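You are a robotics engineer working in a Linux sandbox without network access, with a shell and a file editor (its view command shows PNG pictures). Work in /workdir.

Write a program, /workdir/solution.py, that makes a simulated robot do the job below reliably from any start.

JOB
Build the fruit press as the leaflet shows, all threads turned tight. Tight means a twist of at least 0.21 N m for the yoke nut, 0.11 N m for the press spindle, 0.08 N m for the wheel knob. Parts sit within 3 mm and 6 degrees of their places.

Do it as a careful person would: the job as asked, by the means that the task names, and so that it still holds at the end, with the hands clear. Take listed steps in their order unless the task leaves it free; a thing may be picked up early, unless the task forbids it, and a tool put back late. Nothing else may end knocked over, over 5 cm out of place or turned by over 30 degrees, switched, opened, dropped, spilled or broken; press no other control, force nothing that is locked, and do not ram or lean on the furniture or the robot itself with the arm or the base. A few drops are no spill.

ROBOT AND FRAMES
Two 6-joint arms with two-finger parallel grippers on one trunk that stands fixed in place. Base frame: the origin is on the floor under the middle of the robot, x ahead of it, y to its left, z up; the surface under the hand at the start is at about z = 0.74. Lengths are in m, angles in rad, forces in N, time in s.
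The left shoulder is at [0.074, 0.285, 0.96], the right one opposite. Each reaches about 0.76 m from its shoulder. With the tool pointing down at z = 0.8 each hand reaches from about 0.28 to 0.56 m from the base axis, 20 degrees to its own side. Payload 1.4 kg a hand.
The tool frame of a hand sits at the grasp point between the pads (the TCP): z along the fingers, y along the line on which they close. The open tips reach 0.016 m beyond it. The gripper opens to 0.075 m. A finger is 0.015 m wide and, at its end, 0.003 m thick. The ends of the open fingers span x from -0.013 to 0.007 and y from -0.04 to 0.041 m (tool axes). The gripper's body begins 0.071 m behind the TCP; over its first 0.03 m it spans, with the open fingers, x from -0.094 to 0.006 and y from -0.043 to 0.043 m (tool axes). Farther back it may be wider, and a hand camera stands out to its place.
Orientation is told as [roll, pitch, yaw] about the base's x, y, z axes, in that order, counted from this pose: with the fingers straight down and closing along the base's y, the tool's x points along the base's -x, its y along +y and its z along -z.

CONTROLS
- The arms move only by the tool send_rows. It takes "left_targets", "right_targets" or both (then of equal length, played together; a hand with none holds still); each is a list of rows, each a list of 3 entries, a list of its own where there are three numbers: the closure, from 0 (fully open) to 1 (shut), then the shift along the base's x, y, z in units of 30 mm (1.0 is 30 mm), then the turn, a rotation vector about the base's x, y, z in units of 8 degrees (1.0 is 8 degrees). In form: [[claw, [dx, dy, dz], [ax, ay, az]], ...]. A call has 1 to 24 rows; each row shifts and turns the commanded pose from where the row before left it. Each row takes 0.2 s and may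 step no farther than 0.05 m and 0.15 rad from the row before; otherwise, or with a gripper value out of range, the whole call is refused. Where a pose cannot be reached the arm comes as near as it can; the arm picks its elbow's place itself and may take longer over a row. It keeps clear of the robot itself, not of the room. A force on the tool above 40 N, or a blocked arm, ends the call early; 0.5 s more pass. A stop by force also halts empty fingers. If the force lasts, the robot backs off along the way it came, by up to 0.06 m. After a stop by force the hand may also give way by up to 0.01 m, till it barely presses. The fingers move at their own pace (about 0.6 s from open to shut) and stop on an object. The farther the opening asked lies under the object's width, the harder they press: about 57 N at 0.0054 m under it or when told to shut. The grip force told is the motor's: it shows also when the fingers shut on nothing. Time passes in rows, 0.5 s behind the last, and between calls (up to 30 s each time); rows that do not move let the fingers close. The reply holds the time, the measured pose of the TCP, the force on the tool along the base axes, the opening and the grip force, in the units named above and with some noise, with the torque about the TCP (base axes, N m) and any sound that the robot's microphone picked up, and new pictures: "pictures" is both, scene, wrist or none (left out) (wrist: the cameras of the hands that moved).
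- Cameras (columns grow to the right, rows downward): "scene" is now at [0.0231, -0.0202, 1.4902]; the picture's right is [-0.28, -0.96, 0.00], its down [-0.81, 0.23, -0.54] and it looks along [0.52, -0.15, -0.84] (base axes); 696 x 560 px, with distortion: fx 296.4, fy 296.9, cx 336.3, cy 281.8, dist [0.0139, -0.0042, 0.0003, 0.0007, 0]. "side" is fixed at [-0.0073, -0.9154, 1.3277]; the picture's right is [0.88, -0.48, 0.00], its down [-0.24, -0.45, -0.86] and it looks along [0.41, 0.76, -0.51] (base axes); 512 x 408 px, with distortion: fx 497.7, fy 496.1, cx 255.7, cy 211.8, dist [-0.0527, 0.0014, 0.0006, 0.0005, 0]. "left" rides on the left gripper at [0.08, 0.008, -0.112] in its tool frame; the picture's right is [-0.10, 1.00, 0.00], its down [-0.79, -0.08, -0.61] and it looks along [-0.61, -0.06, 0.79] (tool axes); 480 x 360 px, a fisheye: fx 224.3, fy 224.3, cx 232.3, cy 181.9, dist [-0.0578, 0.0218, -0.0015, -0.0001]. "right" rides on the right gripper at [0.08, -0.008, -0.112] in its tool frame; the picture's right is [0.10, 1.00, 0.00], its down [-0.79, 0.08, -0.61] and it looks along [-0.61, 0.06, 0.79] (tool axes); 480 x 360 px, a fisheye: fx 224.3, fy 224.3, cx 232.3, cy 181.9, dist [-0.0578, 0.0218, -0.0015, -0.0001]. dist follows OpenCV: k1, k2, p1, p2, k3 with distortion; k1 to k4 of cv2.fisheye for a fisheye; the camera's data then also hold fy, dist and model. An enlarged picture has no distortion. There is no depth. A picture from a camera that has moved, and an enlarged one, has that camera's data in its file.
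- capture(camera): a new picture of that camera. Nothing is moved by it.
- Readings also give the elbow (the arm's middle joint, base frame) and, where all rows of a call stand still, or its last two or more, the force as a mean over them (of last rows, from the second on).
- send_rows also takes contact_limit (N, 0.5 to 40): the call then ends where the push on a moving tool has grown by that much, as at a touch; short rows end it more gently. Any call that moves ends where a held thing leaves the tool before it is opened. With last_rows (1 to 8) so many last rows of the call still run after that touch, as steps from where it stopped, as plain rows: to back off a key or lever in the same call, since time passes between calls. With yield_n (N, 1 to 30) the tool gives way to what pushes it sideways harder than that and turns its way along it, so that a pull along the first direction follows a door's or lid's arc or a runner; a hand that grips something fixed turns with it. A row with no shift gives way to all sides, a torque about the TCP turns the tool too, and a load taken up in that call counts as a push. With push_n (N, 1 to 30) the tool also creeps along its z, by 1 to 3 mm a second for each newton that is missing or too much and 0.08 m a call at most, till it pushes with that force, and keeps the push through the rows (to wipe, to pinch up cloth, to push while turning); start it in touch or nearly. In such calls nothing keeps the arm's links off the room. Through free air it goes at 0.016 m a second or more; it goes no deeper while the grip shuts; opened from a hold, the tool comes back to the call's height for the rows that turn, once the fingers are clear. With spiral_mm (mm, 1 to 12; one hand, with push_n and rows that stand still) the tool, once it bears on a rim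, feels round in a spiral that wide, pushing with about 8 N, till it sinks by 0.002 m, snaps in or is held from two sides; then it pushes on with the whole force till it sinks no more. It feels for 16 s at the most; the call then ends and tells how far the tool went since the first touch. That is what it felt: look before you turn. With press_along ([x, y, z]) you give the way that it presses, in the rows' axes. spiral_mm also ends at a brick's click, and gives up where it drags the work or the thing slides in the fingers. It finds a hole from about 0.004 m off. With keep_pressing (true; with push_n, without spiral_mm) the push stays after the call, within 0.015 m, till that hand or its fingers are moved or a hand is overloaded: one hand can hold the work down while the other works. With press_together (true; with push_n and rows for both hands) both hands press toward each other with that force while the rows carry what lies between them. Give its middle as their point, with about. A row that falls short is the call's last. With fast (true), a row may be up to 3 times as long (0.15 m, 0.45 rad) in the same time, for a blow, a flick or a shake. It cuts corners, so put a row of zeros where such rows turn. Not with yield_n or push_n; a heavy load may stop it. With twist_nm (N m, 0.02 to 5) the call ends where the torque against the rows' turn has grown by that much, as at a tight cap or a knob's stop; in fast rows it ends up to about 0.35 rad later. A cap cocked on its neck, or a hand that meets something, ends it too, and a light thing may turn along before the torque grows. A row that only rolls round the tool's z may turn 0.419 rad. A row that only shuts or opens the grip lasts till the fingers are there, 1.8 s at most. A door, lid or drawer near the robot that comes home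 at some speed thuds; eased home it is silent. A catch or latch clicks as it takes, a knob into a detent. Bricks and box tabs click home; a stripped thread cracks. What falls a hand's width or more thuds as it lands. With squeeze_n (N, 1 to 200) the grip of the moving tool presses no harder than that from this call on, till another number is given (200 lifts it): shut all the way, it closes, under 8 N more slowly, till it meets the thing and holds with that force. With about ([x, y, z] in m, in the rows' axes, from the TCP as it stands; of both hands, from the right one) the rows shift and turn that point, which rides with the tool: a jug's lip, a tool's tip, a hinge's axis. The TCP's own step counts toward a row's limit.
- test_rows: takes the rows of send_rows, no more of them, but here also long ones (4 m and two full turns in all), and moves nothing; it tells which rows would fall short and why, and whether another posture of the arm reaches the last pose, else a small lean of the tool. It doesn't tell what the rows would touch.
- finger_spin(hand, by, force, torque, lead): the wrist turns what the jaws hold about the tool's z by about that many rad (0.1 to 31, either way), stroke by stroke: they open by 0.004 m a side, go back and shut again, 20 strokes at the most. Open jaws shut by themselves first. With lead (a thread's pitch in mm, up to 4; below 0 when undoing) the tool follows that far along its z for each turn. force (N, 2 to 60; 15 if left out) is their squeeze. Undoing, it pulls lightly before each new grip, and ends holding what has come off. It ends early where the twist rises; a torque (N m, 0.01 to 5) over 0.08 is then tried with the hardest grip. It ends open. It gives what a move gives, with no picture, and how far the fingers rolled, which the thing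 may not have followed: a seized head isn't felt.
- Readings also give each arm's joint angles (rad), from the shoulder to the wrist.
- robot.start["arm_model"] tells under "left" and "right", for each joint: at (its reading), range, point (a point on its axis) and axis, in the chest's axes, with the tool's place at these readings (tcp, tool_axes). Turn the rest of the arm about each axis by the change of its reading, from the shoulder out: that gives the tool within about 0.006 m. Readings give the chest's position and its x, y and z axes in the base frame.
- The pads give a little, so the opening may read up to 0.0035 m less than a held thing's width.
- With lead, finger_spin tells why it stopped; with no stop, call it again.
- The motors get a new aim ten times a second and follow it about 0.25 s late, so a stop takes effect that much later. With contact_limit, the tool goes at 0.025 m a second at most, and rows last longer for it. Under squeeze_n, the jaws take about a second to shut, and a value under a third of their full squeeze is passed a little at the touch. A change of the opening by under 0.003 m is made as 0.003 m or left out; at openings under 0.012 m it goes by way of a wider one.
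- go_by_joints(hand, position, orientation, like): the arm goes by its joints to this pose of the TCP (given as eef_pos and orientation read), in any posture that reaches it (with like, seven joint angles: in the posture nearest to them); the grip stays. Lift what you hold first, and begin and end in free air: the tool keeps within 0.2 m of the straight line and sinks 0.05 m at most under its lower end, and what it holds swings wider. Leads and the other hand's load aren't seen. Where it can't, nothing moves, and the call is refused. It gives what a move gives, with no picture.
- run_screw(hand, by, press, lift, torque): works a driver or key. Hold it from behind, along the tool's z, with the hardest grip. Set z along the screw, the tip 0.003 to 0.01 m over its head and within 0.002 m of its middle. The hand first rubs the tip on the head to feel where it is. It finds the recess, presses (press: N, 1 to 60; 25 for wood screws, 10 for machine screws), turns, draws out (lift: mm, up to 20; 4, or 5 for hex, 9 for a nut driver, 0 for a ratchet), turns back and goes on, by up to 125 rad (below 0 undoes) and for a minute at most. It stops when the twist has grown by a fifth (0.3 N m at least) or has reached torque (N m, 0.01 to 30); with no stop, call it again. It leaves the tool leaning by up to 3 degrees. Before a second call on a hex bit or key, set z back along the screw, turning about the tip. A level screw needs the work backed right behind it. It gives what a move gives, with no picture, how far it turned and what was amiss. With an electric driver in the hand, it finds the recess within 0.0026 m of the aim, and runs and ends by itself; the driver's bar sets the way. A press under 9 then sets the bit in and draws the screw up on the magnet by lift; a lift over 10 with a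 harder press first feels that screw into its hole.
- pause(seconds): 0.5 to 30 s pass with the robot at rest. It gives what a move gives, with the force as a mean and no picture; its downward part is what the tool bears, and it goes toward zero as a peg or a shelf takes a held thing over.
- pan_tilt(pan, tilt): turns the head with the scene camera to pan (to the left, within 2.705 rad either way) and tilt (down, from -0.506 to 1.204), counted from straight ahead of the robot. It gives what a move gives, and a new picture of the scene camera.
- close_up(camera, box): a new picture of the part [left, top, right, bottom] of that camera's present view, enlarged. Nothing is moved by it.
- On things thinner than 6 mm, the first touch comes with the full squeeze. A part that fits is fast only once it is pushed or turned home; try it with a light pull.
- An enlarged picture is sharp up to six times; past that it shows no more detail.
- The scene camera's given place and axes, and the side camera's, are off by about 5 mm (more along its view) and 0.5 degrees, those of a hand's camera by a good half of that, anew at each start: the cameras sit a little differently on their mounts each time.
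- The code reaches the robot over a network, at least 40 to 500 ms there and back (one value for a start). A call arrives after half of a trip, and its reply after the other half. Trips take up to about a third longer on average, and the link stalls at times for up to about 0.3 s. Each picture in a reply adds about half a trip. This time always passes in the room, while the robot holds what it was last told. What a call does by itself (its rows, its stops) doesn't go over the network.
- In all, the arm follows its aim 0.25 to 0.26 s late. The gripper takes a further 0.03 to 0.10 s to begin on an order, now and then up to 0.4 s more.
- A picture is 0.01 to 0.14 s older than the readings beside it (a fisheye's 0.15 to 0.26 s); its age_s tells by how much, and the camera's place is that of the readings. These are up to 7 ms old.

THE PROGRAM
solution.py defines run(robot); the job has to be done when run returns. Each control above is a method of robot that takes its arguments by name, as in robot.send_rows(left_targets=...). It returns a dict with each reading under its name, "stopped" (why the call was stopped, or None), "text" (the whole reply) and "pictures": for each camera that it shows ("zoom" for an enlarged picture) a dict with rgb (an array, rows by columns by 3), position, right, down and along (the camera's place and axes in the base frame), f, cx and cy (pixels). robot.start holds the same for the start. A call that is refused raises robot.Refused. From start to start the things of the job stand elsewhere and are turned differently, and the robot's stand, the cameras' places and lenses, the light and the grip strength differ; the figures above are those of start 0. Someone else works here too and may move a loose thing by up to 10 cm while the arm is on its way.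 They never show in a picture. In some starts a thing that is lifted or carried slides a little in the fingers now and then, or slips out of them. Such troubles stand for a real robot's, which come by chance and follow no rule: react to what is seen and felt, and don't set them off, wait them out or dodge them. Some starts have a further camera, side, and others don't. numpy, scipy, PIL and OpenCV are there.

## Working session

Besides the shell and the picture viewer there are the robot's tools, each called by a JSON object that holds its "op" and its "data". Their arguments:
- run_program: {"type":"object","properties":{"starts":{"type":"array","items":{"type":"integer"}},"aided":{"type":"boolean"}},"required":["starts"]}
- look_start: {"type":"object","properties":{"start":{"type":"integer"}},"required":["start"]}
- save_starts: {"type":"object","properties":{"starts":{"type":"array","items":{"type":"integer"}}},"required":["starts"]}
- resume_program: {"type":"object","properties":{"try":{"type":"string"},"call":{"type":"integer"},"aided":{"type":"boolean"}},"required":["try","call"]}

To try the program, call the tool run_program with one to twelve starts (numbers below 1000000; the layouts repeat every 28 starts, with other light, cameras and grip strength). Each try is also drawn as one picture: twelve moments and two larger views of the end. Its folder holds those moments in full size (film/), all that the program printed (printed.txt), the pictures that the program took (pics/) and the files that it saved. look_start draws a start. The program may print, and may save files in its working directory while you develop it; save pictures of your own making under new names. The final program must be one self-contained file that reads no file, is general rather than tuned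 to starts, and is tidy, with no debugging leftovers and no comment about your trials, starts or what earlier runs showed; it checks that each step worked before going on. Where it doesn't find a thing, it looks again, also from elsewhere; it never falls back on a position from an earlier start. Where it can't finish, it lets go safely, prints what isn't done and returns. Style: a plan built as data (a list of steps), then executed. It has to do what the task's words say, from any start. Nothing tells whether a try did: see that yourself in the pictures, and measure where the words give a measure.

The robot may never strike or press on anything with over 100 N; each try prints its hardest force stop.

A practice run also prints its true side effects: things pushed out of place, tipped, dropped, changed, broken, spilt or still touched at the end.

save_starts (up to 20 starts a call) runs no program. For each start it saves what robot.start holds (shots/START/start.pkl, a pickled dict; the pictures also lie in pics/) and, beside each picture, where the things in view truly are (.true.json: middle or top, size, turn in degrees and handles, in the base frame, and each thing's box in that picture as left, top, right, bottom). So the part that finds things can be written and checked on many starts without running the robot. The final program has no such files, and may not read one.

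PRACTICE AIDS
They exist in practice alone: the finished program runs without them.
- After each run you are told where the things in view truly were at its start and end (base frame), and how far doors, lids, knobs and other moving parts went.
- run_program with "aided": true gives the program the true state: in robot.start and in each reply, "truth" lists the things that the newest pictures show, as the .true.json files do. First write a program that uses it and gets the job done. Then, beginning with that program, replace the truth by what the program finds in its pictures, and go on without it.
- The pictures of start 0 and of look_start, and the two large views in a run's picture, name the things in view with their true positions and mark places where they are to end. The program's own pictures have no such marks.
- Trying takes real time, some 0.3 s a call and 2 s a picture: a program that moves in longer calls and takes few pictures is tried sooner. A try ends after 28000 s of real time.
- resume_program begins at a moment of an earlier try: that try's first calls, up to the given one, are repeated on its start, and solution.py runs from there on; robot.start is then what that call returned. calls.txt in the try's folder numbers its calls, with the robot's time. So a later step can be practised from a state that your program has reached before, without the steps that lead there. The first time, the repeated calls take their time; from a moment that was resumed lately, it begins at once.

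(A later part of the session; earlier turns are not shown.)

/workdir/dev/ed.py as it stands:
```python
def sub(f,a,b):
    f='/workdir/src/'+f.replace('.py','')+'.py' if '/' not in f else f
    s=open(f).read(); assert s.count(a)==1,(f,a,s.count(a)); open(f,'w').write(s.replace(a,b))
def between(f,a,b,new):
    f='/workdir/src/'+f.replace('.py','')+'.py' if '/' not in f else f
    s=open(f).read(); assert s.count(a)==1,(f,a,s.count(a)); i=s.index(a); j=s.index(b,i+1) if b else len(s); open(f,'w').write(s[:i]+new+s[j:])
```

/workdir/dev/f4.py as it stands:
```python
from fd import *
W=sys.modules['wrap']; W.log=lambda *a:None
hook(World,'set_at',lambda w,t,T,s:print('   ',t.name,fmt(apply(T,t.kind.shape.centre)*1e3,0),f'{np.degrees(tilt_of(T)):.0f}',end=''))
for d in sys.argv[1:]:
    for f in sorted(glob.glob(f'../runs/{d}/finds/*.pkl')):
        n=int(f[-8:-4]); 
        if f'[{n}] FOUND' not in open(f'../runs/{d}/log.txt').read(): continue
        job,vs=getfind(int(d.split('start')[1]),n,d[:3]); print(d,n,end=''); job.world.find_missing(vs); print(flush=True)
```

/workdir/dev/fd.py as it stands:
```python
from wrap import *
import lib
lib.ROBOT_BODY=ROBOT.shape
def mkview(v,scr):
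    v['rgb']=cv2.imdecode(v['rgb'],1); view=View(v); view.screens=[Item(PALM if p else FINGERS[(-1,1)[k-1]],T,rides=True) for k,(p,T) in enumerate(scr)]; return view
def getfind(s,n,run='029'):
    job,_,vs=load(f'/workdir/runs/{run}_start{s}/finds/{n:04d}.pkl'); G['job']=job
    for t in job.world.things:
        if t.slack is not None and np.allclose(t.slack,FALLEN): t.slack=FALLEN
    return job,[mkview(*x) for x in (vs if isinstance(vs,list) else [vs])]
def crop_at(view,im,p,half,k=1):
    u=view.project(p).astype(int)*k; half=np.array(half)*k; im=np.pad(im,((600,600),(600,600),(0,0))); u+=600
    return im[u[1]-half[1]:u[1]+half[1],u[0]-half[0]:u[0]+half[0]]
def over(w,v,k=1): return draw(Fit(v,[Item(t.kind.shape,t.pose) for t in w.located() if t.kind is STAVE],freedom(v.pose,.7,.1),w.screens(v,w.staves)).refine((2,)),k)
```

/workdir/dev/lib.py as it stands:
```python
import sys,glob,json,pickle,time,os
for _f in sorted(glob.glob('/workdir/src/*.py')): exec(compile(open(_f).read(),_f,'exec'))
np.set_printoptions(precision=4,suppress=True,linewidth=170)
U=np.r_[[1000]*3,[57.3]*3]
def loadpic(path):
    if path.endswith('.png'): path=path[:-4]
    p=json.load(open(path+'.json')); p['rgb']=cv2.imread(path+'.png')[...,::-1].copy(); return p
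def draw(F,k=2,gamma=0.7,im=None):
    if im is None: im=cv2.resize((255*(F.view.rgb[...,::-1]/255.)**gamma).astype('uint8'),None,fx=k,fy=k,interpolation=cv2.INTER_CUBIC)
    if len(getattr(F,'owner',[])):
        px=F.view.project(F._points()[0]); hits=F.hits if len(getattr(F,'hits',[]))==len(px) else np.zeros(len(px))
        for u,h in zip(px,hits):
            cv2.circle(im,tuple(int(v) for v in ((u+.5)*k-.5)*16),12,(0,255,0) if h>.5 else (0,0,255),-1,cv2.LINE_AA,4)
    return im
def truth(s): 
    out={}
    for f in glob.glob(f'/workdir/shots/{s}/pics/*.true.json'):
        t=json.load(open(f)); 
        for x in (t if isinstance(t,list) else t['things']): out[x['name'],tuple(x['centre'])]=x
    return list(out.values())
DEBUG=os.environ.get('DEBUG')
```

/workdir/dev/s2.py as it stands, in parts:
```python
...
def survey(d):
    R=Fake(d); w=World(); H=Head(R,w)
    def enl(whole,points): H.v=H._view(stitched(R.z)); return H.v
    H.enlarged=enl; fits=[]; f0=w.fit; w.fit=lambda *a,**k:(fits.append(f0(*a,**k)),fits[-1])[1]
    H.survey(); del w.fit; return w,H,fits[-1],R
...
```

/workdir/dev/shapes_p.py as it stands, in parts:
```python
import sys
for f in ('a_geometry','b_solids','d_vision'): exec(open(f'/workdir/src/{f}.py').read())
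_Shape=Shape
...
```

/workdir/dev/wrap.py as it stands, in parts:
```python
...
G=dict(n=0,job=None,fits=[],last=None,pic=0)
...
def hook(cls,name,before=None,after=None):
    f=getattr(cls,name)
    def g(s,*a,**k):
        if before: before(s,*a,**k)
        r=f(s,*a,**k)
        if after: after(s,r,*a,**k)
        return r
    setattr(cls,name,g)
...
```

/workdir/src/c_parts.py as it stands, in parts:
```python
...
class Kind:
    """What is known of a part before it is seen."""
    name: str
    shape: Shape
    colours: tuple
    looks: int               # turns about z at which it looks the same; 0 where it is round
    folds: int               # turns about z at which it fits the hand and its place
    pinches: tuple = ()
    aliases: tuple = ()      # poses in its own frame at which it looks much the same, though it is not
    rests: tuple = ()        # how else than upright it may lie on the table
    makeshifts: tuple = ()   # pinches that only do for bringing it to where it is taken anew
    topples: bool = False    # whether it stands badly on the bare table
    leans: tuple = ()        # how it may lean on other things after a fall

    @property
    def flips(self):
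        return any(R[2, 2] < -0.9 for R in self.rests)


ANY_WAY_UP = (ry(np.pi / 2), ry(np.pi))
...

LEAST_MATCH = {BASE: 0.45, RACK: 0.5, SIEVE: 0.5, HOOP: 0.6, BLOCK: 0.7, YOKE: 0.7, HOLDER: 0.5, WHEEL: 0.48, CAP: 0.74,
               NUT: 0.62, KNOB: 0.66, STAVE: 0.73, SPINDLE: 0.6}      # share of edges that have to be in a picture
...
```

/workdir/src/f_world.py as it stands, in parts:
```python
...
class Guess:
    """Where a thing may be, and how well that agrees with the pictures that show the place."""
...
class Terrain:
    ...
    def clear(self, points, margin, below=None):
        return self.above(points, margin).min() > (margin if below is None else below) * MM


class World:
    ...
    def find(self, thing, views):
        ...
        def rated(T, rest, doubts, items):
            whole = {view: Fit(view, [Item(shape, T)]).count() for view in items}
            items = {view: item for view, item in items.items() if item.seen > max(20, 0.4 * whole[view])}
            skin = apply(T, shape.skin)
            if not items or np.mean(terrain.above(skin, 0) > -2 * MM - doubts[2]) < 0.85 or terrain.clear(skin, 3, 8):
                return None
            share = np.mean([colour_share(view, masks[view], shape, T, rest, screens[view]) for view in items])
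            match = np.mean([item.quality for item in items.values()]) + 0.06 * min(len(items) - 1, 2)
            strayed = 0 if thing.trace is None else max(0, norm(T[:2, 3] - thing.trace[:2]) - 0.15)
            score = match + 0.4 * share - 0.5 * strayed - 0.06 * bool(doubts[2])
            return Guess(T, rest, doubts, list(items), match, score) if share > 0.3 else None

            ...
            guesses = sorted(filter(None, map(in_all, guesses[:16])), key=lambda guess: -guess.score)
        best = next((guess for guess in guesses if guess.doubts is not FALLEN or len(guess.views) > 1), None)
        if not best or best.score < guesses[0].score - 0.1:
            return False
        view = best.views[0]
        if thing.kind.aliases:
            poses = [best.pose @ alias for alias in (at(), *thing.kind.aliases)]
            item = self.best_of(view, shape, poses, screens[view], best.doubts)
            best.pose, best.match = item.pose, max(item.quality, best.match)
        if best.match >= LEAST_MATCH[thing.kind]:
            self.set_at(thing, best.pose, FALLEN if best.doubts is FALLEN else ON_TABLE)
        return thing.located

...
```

```bash
cd /workdir/dev; export OMP_NUM_THREADS=1 OPENBLAS_NUM_THREADS=1; grep -n "LEAST_MATCH" -A1 /tmp/src_034/c_parts.py; cat > e_.py <<'E'
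from ed import *
sub('d_vision','''    @property
    def quality(self):
        return (self.match + self.weakest) / 2

''','')
sub('f_world',"            match = np.mean([item.quality for item in items.values()]) + 0.06 * min(len(items) - 1, 2)\n",
"""            match = np.mean([(item.match + (item.weakest if doubts is FALLEN else item.match)) / 2
                             for item in items.values()]) + 0.06 * min(len(items) - 1, 2)
""")
sub('f_world',"max(item.quality, best.match)","max(item.match, best.match)")
sub('c_parts',"CAP: 0.74","CAP: 0.76")
E
python3 e_.py; sh allsurvey.sh | cut -c1-200
```

```text
131:LEAST_MATCH = {BASE: 0.45, RACK: 0.5, SIEVE: 0.5, HOOP: 0.6, BLOCK: 0.7, YOKE: 0.7, HOLDER: 0.5, WHEEL: 0.48, CAP: 0.78,
132-               NUT: 0.62, KNOB: 0.66, STAVE: 0.7, SPINDLE: 0.6}      # share of edges that have to be in a picture
0 6 missing [] base87 rack85 siev71 hoop85 bloc92 yoke91 hold87 whee67 cap94 nut84 nut78 knob85 spin53 err 10.0
1 6 missing [] base87 rack84 siev76 hoop82 bloc93 yoke94 hold88 whee71 cap87 nut78 nut80 knob86 spin51 err 11.0
2 6 missing [] base89 rack81 siev78 hoop85 bloc92 yoke94 hold92 whee67 cap90 nut87 nut81 knob88 spin55 err 11.0
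3 6 missing [] base86 rack86 siev69 hoop85 bloc92 yoke92 hold86 whee68 cap90 nut87 nut86 knob88 spin54 err 10.0
4 6 missing [] base88 rack86 siev76 hoop87 bloc92 yoke94 hold89 whee71 cap92 nut85 nut84 knob85 spin49 err 11.0
5 5 missing [] base87 rack85 siev82 hoop80 bloc89 yoke94 hold87 whee70 cap86 nut82 nut76 knob81 spin45 err 10.0
6 6 missing [] base89 rack85 siev76 hoop83 bloc93 yoke91 hold86 whee71 cap91 nut77 nut77 knob88 spin49 err 10.0
7 5 missing ['thrust cap', 'second nut', 'knob'] base89 rack85 siev79 hoop85 bloc92 yoke91 hold89 whee73 nut84 spin51 err 10.0
8 6 missing [] base89 rack86 siev78 hoop86 bloc92 yoke95 hold95 whee72 cap92 nut78 nut80 knob85 spin58 err 10.0
9 6 missing [] base87 rack82 siev84 hoop85 bloc90 yoke94 hold90 whee74 cap88 nut82 nut77 knob68 spin50 err 10.0
10 6 missing [] base87 rack85 siev76 hoop84 bloc90 yoke93 hold90 whee69 cap83 nut82 nut79 knob84 spin47 err 10.0
11 6 missing [] base88 rack86 siev77 hoop84 bloc92 yoke91 hold88 whee73 cap94 nut82 nut85 knob86 spin52 err 11.0
12 9 missing ['hand wheel'] base88 rack88 siev79 hoop82 bloc89 yoke90 hold90 cap92 nut81 nut78 knob87 spin50 err 8.0
13 8 missing [] base88 rack85 siev81 hoop87 bloc91 yoke93 hold87 whee75 cap91 nut81 nut79 knob82 spin44 err 10.0
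14 7 missing [] base85 rack86 siev69 hoop85 bloc93 yoke93 hold89 whee67 cap86 nut83 nut82 knob88 spin54 err 10.0
15 9 missing [] base86 rack84 siev80 hoop83 bloc92 yoke92 hold89 whee70 cap90 nut80 nut81 knob84 spin49 err 10.0
16 8 missing [] base88 rack87 siev75 hoop84 bloc92 yoke91 hold85 whee72 cap91 nut85 nut86 knob85 spin47 err 11.0
17 8 missing [] base87 rack85 siev77 hoop81 bloc91 yoke92 hold90 whee75 cap87 nut76 nut78 knob82 spin52 err 10.0
18 8 missing [] base87 rack85 siev79 hoop76 bloc90 yoke92 hold89 whee76 cap91 nut83 nut79 knob85 spin56 err 10.0
19 6 missing [] base88 rack86 siev73 hoop87 bloc93 yoke95 hold86 whee74 cap90 nut83 nut79 knob88 spin55 err 10.0
```

```bash
cd /workdir/dev; export OMP_NUM_THREADS=1 OPENBLAS_NUM_THREADS=1; (timeout 550 python3 f4.py 034_start33 > /tmp/f4a.txt 2>&1 &  timeout 550 python3 f4.py 032_start2 034_start36 > /tmp/f4b.txt 2>&1; wait); cat /tmp/f4a.txt /tmp/f4b.txt | cut -c1-200 | head -70
```

```text
034_start33 58    stave 1 (377 -518 742) 90
034_start33 79    stave 6 (231 -482 774) 90
034_start33 120    stave 7 (190 -488 775) 88
034_start33 123    stave 9 (167 -596 785) 26
034_start33 144    stave 3 (354 -600 743) 90
034_start33 184
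034_start33 225    stave 5 (316 -678 747) 89
034_start33 228    stave 10 (188 -695 743) 91
034_start33 462
034_start33 525
034_start33 540
034_start33 567
034_start33 583
032_start2 80    stave 10 (326 -275 747) 88
032_start2 119    stave 6 (233 -414 766) 90    stave 7 (218 -482 774) 66
032_start2 122
034_start36 36    thrust cap (319 -298 748) 0
034_start36 73    knob (389 -60 747) 0
034_start36 102    press block (463 -326 782) 0
034_start36 120    press block (494 -329 782) 0
034_start36 158    spindle (391 -453 802) 0
```

```bash
cd /workdir/dev; export OMP_NUM_THREADS=1 OPENBLAS_NUM_THREADS=1; cat > s4.py <<'E'
from s2 import *
best={}
def gi(s,*a):
    G0(s,*a); best.setdefault(G['t'].name,[]).append((s.score,s.match))
G0=Guess.__init__; Guess.__init__=gi
hook(World,'find',lambda w,t,v:G.update(t=t))
for d in sys.argv[1:]:
    best.clear(); w,H,F,R=survey('../runs/'+d)
    print(d,[t.name for t in w.things if not t.located],' '.join(f'{k.split()[-1][:4]}{max(v)[1]*100:.0f}' for k,v in best.items()),flush=True)
E
python3 s4.py 036_start{28,29,32,34,37,38} > /tmp/a.txt 2>&1 & python3 s4.py 036_start{40,42,43,45,46,47} > /tmp/b.txt 2>&1; wait; cat /tmp/a.txt /tmp/b.txt | cut -c1-200; cd ..; grep -h "SURVEY\|OFF" runs/036_*/log.txt | cut -c1-200 | head -40; sed -n 131,133p src/c_parts.py
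```

```text
036_start28 [] base70 rack72 siev77 hoop80 bloc87 yoke88 hold69 whee63 cap91 nut78 nut77 knob80
036_start29 [] base62 rack72 siev70 hoop65 bloc87 yoke93 hold72 whee73 cap89 nut82 nut80 knob82
036_start32 [] base55 rack69 siev79 hoop88 bloc91 yoke88 hold73 whee70 cap92 nut83 nut82 knob84
036_start34 [] base57 rack59 siev67 hoop74 bloc84 yoke82 hold67 whee53 cap91 nut78 nut72 knob84
036_start37 [] base65 rack73 siev70 hoop72 bloc91 yoke89 hold76 whee74 cap84 nut84 nut84 knob84
036_start38 [] base81 rack71 siev78 hoop77 bloc84 yoke89 hold70 whee74 cap86 nut82 nut80 knob85
036_start40 [] base70 rack71 siev76 hoop76 bloc86 yoke86 hold74 whee69 cap90 nut80 nut76 knob84
036_start42 [] base83 rack73 siev79 hoop84 bloc92 yoke90 hold70 whee64 cap89 nut84 nut82 knob83
036_start43 [] base66 rack65 siev71 hoop80 bloc86 yoke85 hold68 whee61 cap87 nut83 nut76 knob83
036_start45 [] base81 rack70 siev80 hoop83 bloc86 yoke87 hold72 whee75 cap88 nut78 nut79 knob83
036_start46 [] base85 rack75 siev70 hoop79 bloc90 yoke92 hold71 whee72 cap91 nut85 nut80 knob89
036_start47 [] base63 rack75 siev71 hoop67 bloc89 yoke92 hold63 whee74 cap90 nut82 nut82 knob85
[26] SURVEY 13 [] bas86 rac59 sie79 hoo77 blo90 yok90 hol83 whe65 cap87 nut75 nut76 kno81 spi45
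[26] SURVEY 13 [] bas86 rac56 sie80 hoo79 blo89 yok89 hol84 whe69 cap86 nut77 nut76 kno80 spi55
[26] SURVEY 13 [] bas87 rac62 sie78 hoo84 blo92 yok89 hol88 whe72 cap91 nut79 nut80 kno83 spi44
[24] SURVEY 11 [] bas86 rac64 sie75 hoo80 blo92 yok89 hol81 whe66 cap87 nut76 nut76 kno86 spi46
[24] SURVEY 11 [] bas86 rac64 sie76 hoo79 blo91 yok91 hol89 whe69 cap85 nut77 nut79 kno84 spi51
[26] SURVEY 13 [] bas87 rac64 sie79 hoo81 blo90 yok92 hol89 whe67 cap80 nut78 nut78 kno85 spi48
[26] SURVEY 13 [] bas86 rac69 sie79 hoo77 blo88 yok87 hol87 whe78 cap85 nut74 nut75 kno85 spi49
[26] SURVEY 13 [] bas85 rac65 sie78 hoo82 blo92 yok87 hol88 whe66 cap85 nut81 nut79 kno84 spi46
[26] SURVEY 13 [] bas85 rac60 sie76 hoo81 blo92 yok90 hol88 whe67 cap84 nut77 nut80 kno84 spi49
[26] SURVEY 13 [] bas87 rac58 sie79 hoo81 blo90 yok88 hol87 whe76 cap84 nut77 nut78 kno81 spi53
[22] SURVEY 9 [] bas83 rac67 sie69 hoo75 blo91 yok88 hol85 whe72 cap89 nut84 nut78 kno88 spi50
[26] SURVEY 13 [] bas85 rac56 sie76 hoo77 blo91 yok91 hol79 whe69 cap88 nut78 nut76 kno83 spi43

LEAST_MATCH = {BASE: 0.45, RACK: 0.5, SIEVE: 0.5, HOOP: 0.6, BLOCK: 0.7, YOKE: 0.7, HOLDER: 0.5, WHEEL: 0.48, CAP: 0.76,
               NUT: 0.62, KNOB: 0.66, STAVE: 0.73, SPINDLE: 0.6}      # share of edges that have to be in a picture
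```

```bash
cd /workdir; cat src/g_head.py src/k_plan.py; cat dev/sol_full.py
```

```text
# ---------------------------------------------------------------- the head camera

class Head:
    """Surveys the table. The arms have to be out of the way."""
    TILE = np.array([232, 187])      # px of the whole picture that one enlarged picture covers

    def __init__(self, robot, world):
        self.robot, self.world = robot, world
        self.error, self.doubt = np.eye(4), doubt(5, 0.5)

    def _view(self, picture):
        view = View(picture)
        view.pose = view.pose @ self.error
        return view

    def whole(self):
        return self._view(self.robot.capture(camera='scene')['pictures']['scene'])

    def enlarged(self, whole, points):
        """An enlarged picture that holds all these points."""
        pixels = whole.project(points)
        low, high = np.maximum(pixels.min(0) - 8, 0), np.minimum(pixels.max(0) + 8, whole.size)
        counts = np.ceil((high - low) / (self.TILE - 4)).astype(int)
        first = np.clip((low + high - counts * (self.TILE - 4)) / 2, 0, None)
        corners = [np.minimum(first + np.array(index) * (self.TILE - 4), whole.size - self.TILE)
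                   for index in np.ndindex(*counts)]
        return self._view(stitched([self.robot.close_up(camera='scene', box=np.r_[corner, corner + self.TILE].tolist())
                                    ['pictures']['zoom'] for corner in corners]))

    def align(self, view, wanted=()):
        """Fits the camera and the known things to a picture."""
        camera = Freedom(view.pose, np.diag(self.doubt))
        fit = self.world.fit(view, camera, wanted)
        if fit:
            aligned = fit.moved(camera) @ view.pose
            self.error, view.pose, self.doubt = self.error @ inv(view.pose) @ aligned, aligned, doubt(4, 0.4)

    def table_view(self, whole):
        table = self.world.table
        near = np.min([norm(table[:, :2] - SHOULDER[hand][:2], axis=1) for hand in HANDS], 0) < 0.76
        return self.enlarged(whole, table[near & (np.abs(table[:, 1]) < 0.7)])

    def survey(self):
        """Finds the table and the things on it."""
        whole = self.whole()
        self.world.read_room(whole)
        view = self.table_view(whole)
        self.world.find_missing([view])
        self.align(view)
        whole.pose = view.pose
        self.world.read_room(whole)

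    def check(self, suspects):
        """Looks at the table anew. Gives the picture, and the things that it does not show where they were."""
        world, view = self.world, self.table_view(self.whole())
        loose = [thing for thing in world.located() if thing.support in (None, world.rack)]
        for thing in loose:
            thing.loosen(1)
        self.align(view, [*loose, *suspects])
        gone = [thing for thing in loose if thing.absent] + [thing for thing in suspects if not thing.shown]
        return view, {next(link for link in thing.stack if link in gone) for thing in gone}


# ---------------------------------------------------------------- the plan

@dataclass
class Step:
    text: str
    things: list
    places: list                # each thing goes to one of these that is still free; with none, to within reach


def make_plan(world):
    """The steps of the leaflet, in its order."""
    def places(support, poses, gates_mm, thread=None):
        return [Place(support, local, tuple(np.array(gates_mm) * MM), thread) for local in poses]
    base, sieve, spindle = world.base, world.sieve, world.spindle
    pocket_depth, cap_top = SIEVE_TOP - SIEVE_FLOOR, DISH_FLOOR + SIEVE_FLOOR + BLOCK_TOP - CAP_SOCKET + CAP_HEIGHT
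    pockets = places(sieve, around(10, at(STAVE_RING, z=SIEVE_FLOOR)), [(STAVE_LENGTH, 4), (pocket_depth, 1)])
    studs = places(base, around(2, at(POST_X, z=NUT_SEAT)), [(NUT_LEAD_IN, 1.2)],
                   Thread(0.21, (STUD_TOP - NUT_LEAD_IN - NUT_SEAT) * MM, 1.5 * MM))
    spindle_thread = Thread(0.11, (POST_SHOULDER + BUSH_TOP - THREAD_FOOT - SPINDLE_LEAD_IN - cap_top) * MM, 4 * MM)
    knob_thread = Thread(0.08, (SPINDLE_TOP - KNOB_LEAD_IN - HEX_TOP - WHEEL_TOP) * MM, 1.25 * MM)
    return [
        Step('stand the base where the hands reach over it', [base], []),
        Step('lay the sieve in the dish', [sieve], places(base, [at(z=DISH_FLOOR)], [(4.1, 1.5)])),
        Step('stand the ten staves in the pockets', world.staves, pockets),
        Step('set the hoop over the staves', [world.hoop],
             places(sieve, [at(z=SIEVE_FLOOR + STAVE_LENGTH - HOOP_SKIRT)], [(HOOP_SKIRT, 1.5)])),
        Step('lower the block into the basket', [world.block],
             places(sieve, [at(z=SIEVE_FLOOR)], [(STAVE_LENGTH + 3, 3), (pocket_depth, 2.5)])),
        Step('set the cap on the block', [world.cap],
             places(world.block, [at(z=BLOCK_TOP - CAP_SOCKET)], [(CAP_SOCKET, 1)])),
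        Step('lay the yoke on the posts', [world.yoke],
             places(base, [at(z=POST_SHOULDER)], [(STUD_TOP - POST_SHOULDER, 0.6)])),
        Step('screw the two nuts tight', world.nuts, studs),
        Step('screw the spindle down tight', [spindle],
             places(base, [at(z=cap_top)], [(THREAD_FOOT + SPINDLE_LEAD_IN, 1)], spindle_thread)),
        Step('set the wheel on the spindle', [world.wheel],
             places(spindle, [at(z=HEX_TOP)], [(SPINDLE_TOP - HEX_TOP, 2.5), (SQUARE_TOP - HEX_TOP, 0.6)])),
        Step('screw the knob tight', [world.knob],
             places(spindle, [at(z=HEX_TOP + WHEEL_TOP)], [(KNOB_LEAD_IN, 1.2)], knob_thread))]


def run(robot):
    job = Job(robot)
    plan = make_plan(job.world)
    try:
        job.prepare()
        for step in plan:
            job.do(step)
    except (Failed, robot.Refused) as trouble:
        print(f'Stopped: {trouble}.')
    job.retire()
    undone = [step.text for step in plan if job.left(step)]
    print('Not done: ' + '; '.join(undone) if undone else 'The press is built.')
import sys
sys.path.insert(0,'/workdir/dev')
from drop import *
def run(robot):
    try:
        job,_=begin(robot); plan=make_plan(job.world)
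        try:
            for step in plan: job.do(step)
        except Exception: crash()
        job.retire(); save('end'); print([s.text for s in plan if job.left(s)])
    except Exception: crash()
```

```bash
cd /workdir/dev; export OMP_NUM_THREADS=1 OPENBLAS_NUM_THREADS=1; python3 s2.py 036_start34 036_start28 | cut -c1-200; cat wrap.py | cut -c1-260
```

```text
34 8 missing [] base87 rack86 siev75 hoop83 bloc93 yoke93 hold84 whee70 cap91 nut78 nut75 knob87 spin48 err 10.0
28 10 missing [] base87 rack84 siev79 hoop81 bloc91 yoke93 hold86 whee69 cap90 nut80 nut78 knob81 spin47 err 10.0
import lib
from lib import *
import gzip,hashlib,traceback
KINDS={k.name:k for k in vars(lib).values() if isinstance(k,Kind)}
G=dict(n=0,job=None,fits=[],last=None,pic=0)
def log(*a):
    with open('log.txt','a') as f: print(f"[{G['n']}]",*a,file=f)
def crash():
    t=traceback.format_exc(); log(t); print(f"[{G['n']}]",t.strip().split('\n')[-1][:100])
class Proxy:
    def __init__(s,r): s._r=r; s.start=r.start; s.Refused=r.Refused
    def __getattr__(s,name):
        f=getattr(s._r,name)
        def g(**k):
            r=f(**k); G['n']+=1
            if 'left_eef_pos' not in r:
                os.makedirs('looks',exist_ok=True); p=dict(next(iter(r['pictures'].values()))); p['rgb']=cv2.imencode('.png',p['rgb'])[1]; pickle.dump(p,open(f"looks/{G['n']:04d}.pic",'wb')); return r
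            G['last']=r; G['nm']=G['n']
            extra=[l for l in r.get('text','').split('\n') if not l.startswith(('left_','right_','time','chest','head')) and 'joints allow' not in l and 'stops so far' not in l and 'icture' not in l and l.strip()]
            if extra or r.get('stopped'): log('TEXT',r.get('stopped'),' | '.join(extra)[:400])
            return r
        return g
def key(r): return hashlib.md5(repr([r['time'],list(r['left_eef_pos']),list(r['right_eef_pos'])]).encode()).hexdigest()[:12]
def save(tag,extra=None,path=None):
    job=G['job']
    for a in job.arms: a.lens.rgb=a.lens.gx=a.lens.gy=None
    class P(pickle.Pickler):
        def persistent_id(s,o): return 'robot' if isinstance(o,Proxy) else 'FALLEN' if o is FALLEN else 'ON_TABLE' if o is ON_TABLE else o.name if isinstance(o,Kind) and o.name in KINDS else None
    os.makedirs('/workdir/states',exist_ok=True); k=key(G['last'])
    if not path and G.get('n0')==G['n']: return
    with gzip.open(path or f'/workdir/states/{k}.pkl','wb',1) as f: P(f).dump((job,G['nm'],extra))
    if not path: log('STATE',tag,k,'call',G['nm'],'t',G['last']['time'])
def load(k,robot=None):
    class P(pickle.Unpickler):
        def persistent_load(s,i): return robot if i=='robot' else FALLEN if i=='FALLEN' else ON_TABLE if i=='ON_TABLE' else KINDS[i]
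    with gzip.open(k if '/' in k else f'/workdir/states/{k}.pkl','rb') as f: return P(f).load()
def hook(cls,name,before=None,after=None):
    f=getattr(cls,name)
    def g(s,*a,**k):
        if before: before(s,*a,**k)
        r=f(s,*a,**k)
        if after: after(s,r,*a,**k)
        return r
    setattr(cls,name,g)
def fmt(x,d=1): return '('+' '.join(f'{v:.{d}f}' for v in x)+')'
def ms(i): return f'{i.seen}/{i.match*100:.0f}/{i.weakest*100:.0f}'
def sent(a,r,rows,**k):
    T=a.calibration.pose_at(a.target); P=a.pose
    log(f' {a.hand[0]} rows{len(rows)} z{(P[2,3]-TABLE_Z)*1e3:.0f} lag',fmt((apply(P,PAD)-apply(T,PAD))*1e3),fmt(np.degrees(rlog(P[:3,:3]@T[:3,:3].T))),'F',fmt(a.force,0),'M',fmt(a.moment,2),f'w{a.opening*1e3:.1f}')
def refined(f,r,*a,**k):
    if f not in G['fits']: G['fits'].append(f)
def before_look(j,arm,*a,**k):
    if isinstance(arm.robot,Proxy): os.makedirs('looks',exist_ok=True); save('',(arm,a,k),f"looks/{G['n']+1:04d}.pkl")
    G['fits']=[]; G['was']=(arm.pose,arm.hold,{t:t.pose for t in j.world.located()}); G['t0']=time.process_time()
def after_look(j,view,arm,wanted=(),points=None,half=0):
    P,H,was=G['was']; ts=[t for t in j.world.things if t.sighting and t.sighting.seen>=12 and t.located]; ts=sorted(ts,key=lambda t:(t not in wanted,-t.sighting.seen))[:4]
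    s=' '.join(f"{t.name.split()[-1]}:{ms(t.sighting)}"+(fmt((t.middle-apply(was[t],t.kind.shape.centre))*1e3) if t in wanted else '') for t in ts)
    mine=[f for f in G['fits'] if f.camera is None]
    h=f" held {ms(mine[-1].items[0])} d"+fmt(twist_of(pose(-PAD)@arm.hold@inv(H)@pose(PAD))*U) if arm.held and mine else ''
    log(' LOOK',arm.hand[0],'corr',fmt((arm.pose[:3,3]-P[:3,3])*1e3),fmt(np.degrees(rlog(arm.pose[:3,:3]@P[:3,:3].T))),s+h,f"{time.process_time()-G['t0']:.1f}s")
    items=[Item(t.kind.shape,t.pose) for t in j.world.in_view(view)]+([Item(arm.held.kind.shape,arm.pose@arm.hold)] if arm.held else [])
    if items:
        F=Fit(view,items,None,arm.screens()); F._sample()
        if len(F.owner):
            px,nn,_=F._linearise(); wh,st=view.edges_across(px,nn,2.5); F.hits=(np.minimum(2*st,1)*np.exp(-.5*(wh/.9)**2)).max(1)
        os.makedirs('ov',exist_ok=True); cv2.imwrite(f"ov/{G['n']:04d}.jpg",draw(F,1.5),[1,88])
hook(Arm,'_send',after=sent); hook(Fit,'refine',after=refined); hook(Job,'look',before_look,after_look)
def bcarry(j,thing,m): log('CARRY',thing.name,m.take.arm.hand,f'tilt {np.degrees(tilt_of(m.take.pose)):.0f}/{np.degrees(tilt_of(m.give.pose)):.0f} gaps {m.take.gap*1e3:.0f}/{m.give.gap*1e3:.0f} cost {m.cost:.1f} to',m.place.support.name if m.place.support else
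def acarry(j,r,thing,m):
    if thing.located: log('PLACED',thing.name,fmt(twist_of(inv(m.place.pose@m.fold)@thing.pose)*U))
hook(Job,'carry',bcarry,acarry)
hook(Job,'put',lambda j,t,m:save('put',(t,m)))
hook(Job,'screw',lambda j,*a:save('screw',a),lambda j,r,t,*a:log('SCREWED',t.name,t.tight))
hook(Job,'pull',lambda j,g,s:(log('PULL',fmt(s*1e3)),save('pull')))
hook(Job,'rake',lambda j,t,g,s:(log('NOTE slide',t.name,g.arm.hand,f'{np.degrees(tilt_of(g.pose)):.0f}',fmt(t.middle*1e3,0),fmt(s*1e3)),save('slide')),lambda j,r,t,g,s:log('NOTE slid',fmt(t.middle*1e3,0)))
hook(Arm,'find_fingers',after=lambda a,r:log('fingers',a.hand,a.mount_known,fmt(a.mount[:3,3]*1e3)))
hook(Job,'find_again',lambda j,s=None:log('MISSING',s and s.name,[t.name for t in j.world.missing()]),lambda j,r,s=None:log('NOTE still missing',[t.name for t in j.world.missing()]))
hook(World,'set_at',after=lambda w,r,t,T,s:log('FOUND' if w.spare is not None else 'found',t.name,fmt(t.middle*1e3,0),f'tilt {np.degrees(tilt_of(t.pose)):.0f}',t.support and t.support.name))
hook(Job,'caught',lambda j,a,T:log('tug'),lambda j,r,a,T:log('NOTE caught',r))
hook(World,'find_side',lambda w,t,v:G.update(side=t.pose),lambda w,r,t,v:log('NOTE side',t.name,'FLIPPED' if t.pose is not G['side'] else 'same',[ms(f.items[0]) for f in G['fits'][-2:]]))
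hook(Arm,'back_out',lambda a:log('NOTE back out',a.hand))
hook(Job,'do',lambda j,s:log('STEP',s.text))
hook(Job,'recover',lambda j,m:(log('NOTE mishap',m),save('recover',str(m))))
def begin(robot):
    robot=Proxy(robot); G['last']=robot.start
    if robot.start['time']==0:
        job=G['job']=Job(robot); job.prepare(); log('missing',[t.name for t in job.world.things if not t.located]); save('prepared'); return job,None
    k=key(robot.start)
    if not os.path.exists(f'/workdir/states/{k}.pkl'):
        c=[(abs(float(l.split()[-1])-robot.start['time']),-int(f.split('/')[-2][:3]),l.split()[3]) for f in glob.glob(f'/workdir/runs/*_start{START()}/log.txt') for l in open(f) if '] STATE' in l]
        k=min(c)[2]; log('nearest state',min(c))
    job,G['n'],extra=load(k,robot); G['job']=job; G['n0']=G['nm']=G['n']
    old(job,START())
    for a in job.arms:
        m=a.motors; a.take(robot.start); log('resumed',fmt(np.degrees(a.motors-m),2))
    return job,extra

def START(): return int(os.getcwd().split('start')[-1].split('_')[0])
class Replay:
    def __init__(s,d,n): s.d,s.n=d,n
    def pic(s):
        p=pickle.load(open(f'{s.d}/looks/{s.n:04d}.pic','rb')); p['rgb']=cv2.imdecode(p['rgb'],1); s.n+=1; return p
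    def capture(s,camera): return {'pictures':{camera:s.pic()}}
    def close_up(s,**k): return {'pictures':{'zoom':s.pic()}}
def replay(d,n):
    job,_,(arm,a,k)=load(f'{d}/looks/{n:04d}.pkl',Replay(d,n)); G['job']=job; G['n']=n; old(job,int(d.split('start')[-1].split('_')[0])); return job,arm,a,k
def old(job,n):
    for a in job.arms:
        if not hasattr(a,'told_mount'):
            class R: start=pickle.load(open(f'/workdir/shots/{n}/start.pkl','rb'))
            a.told_mount=Arm(R,a.hand).told_mount; a.way_out=None
```

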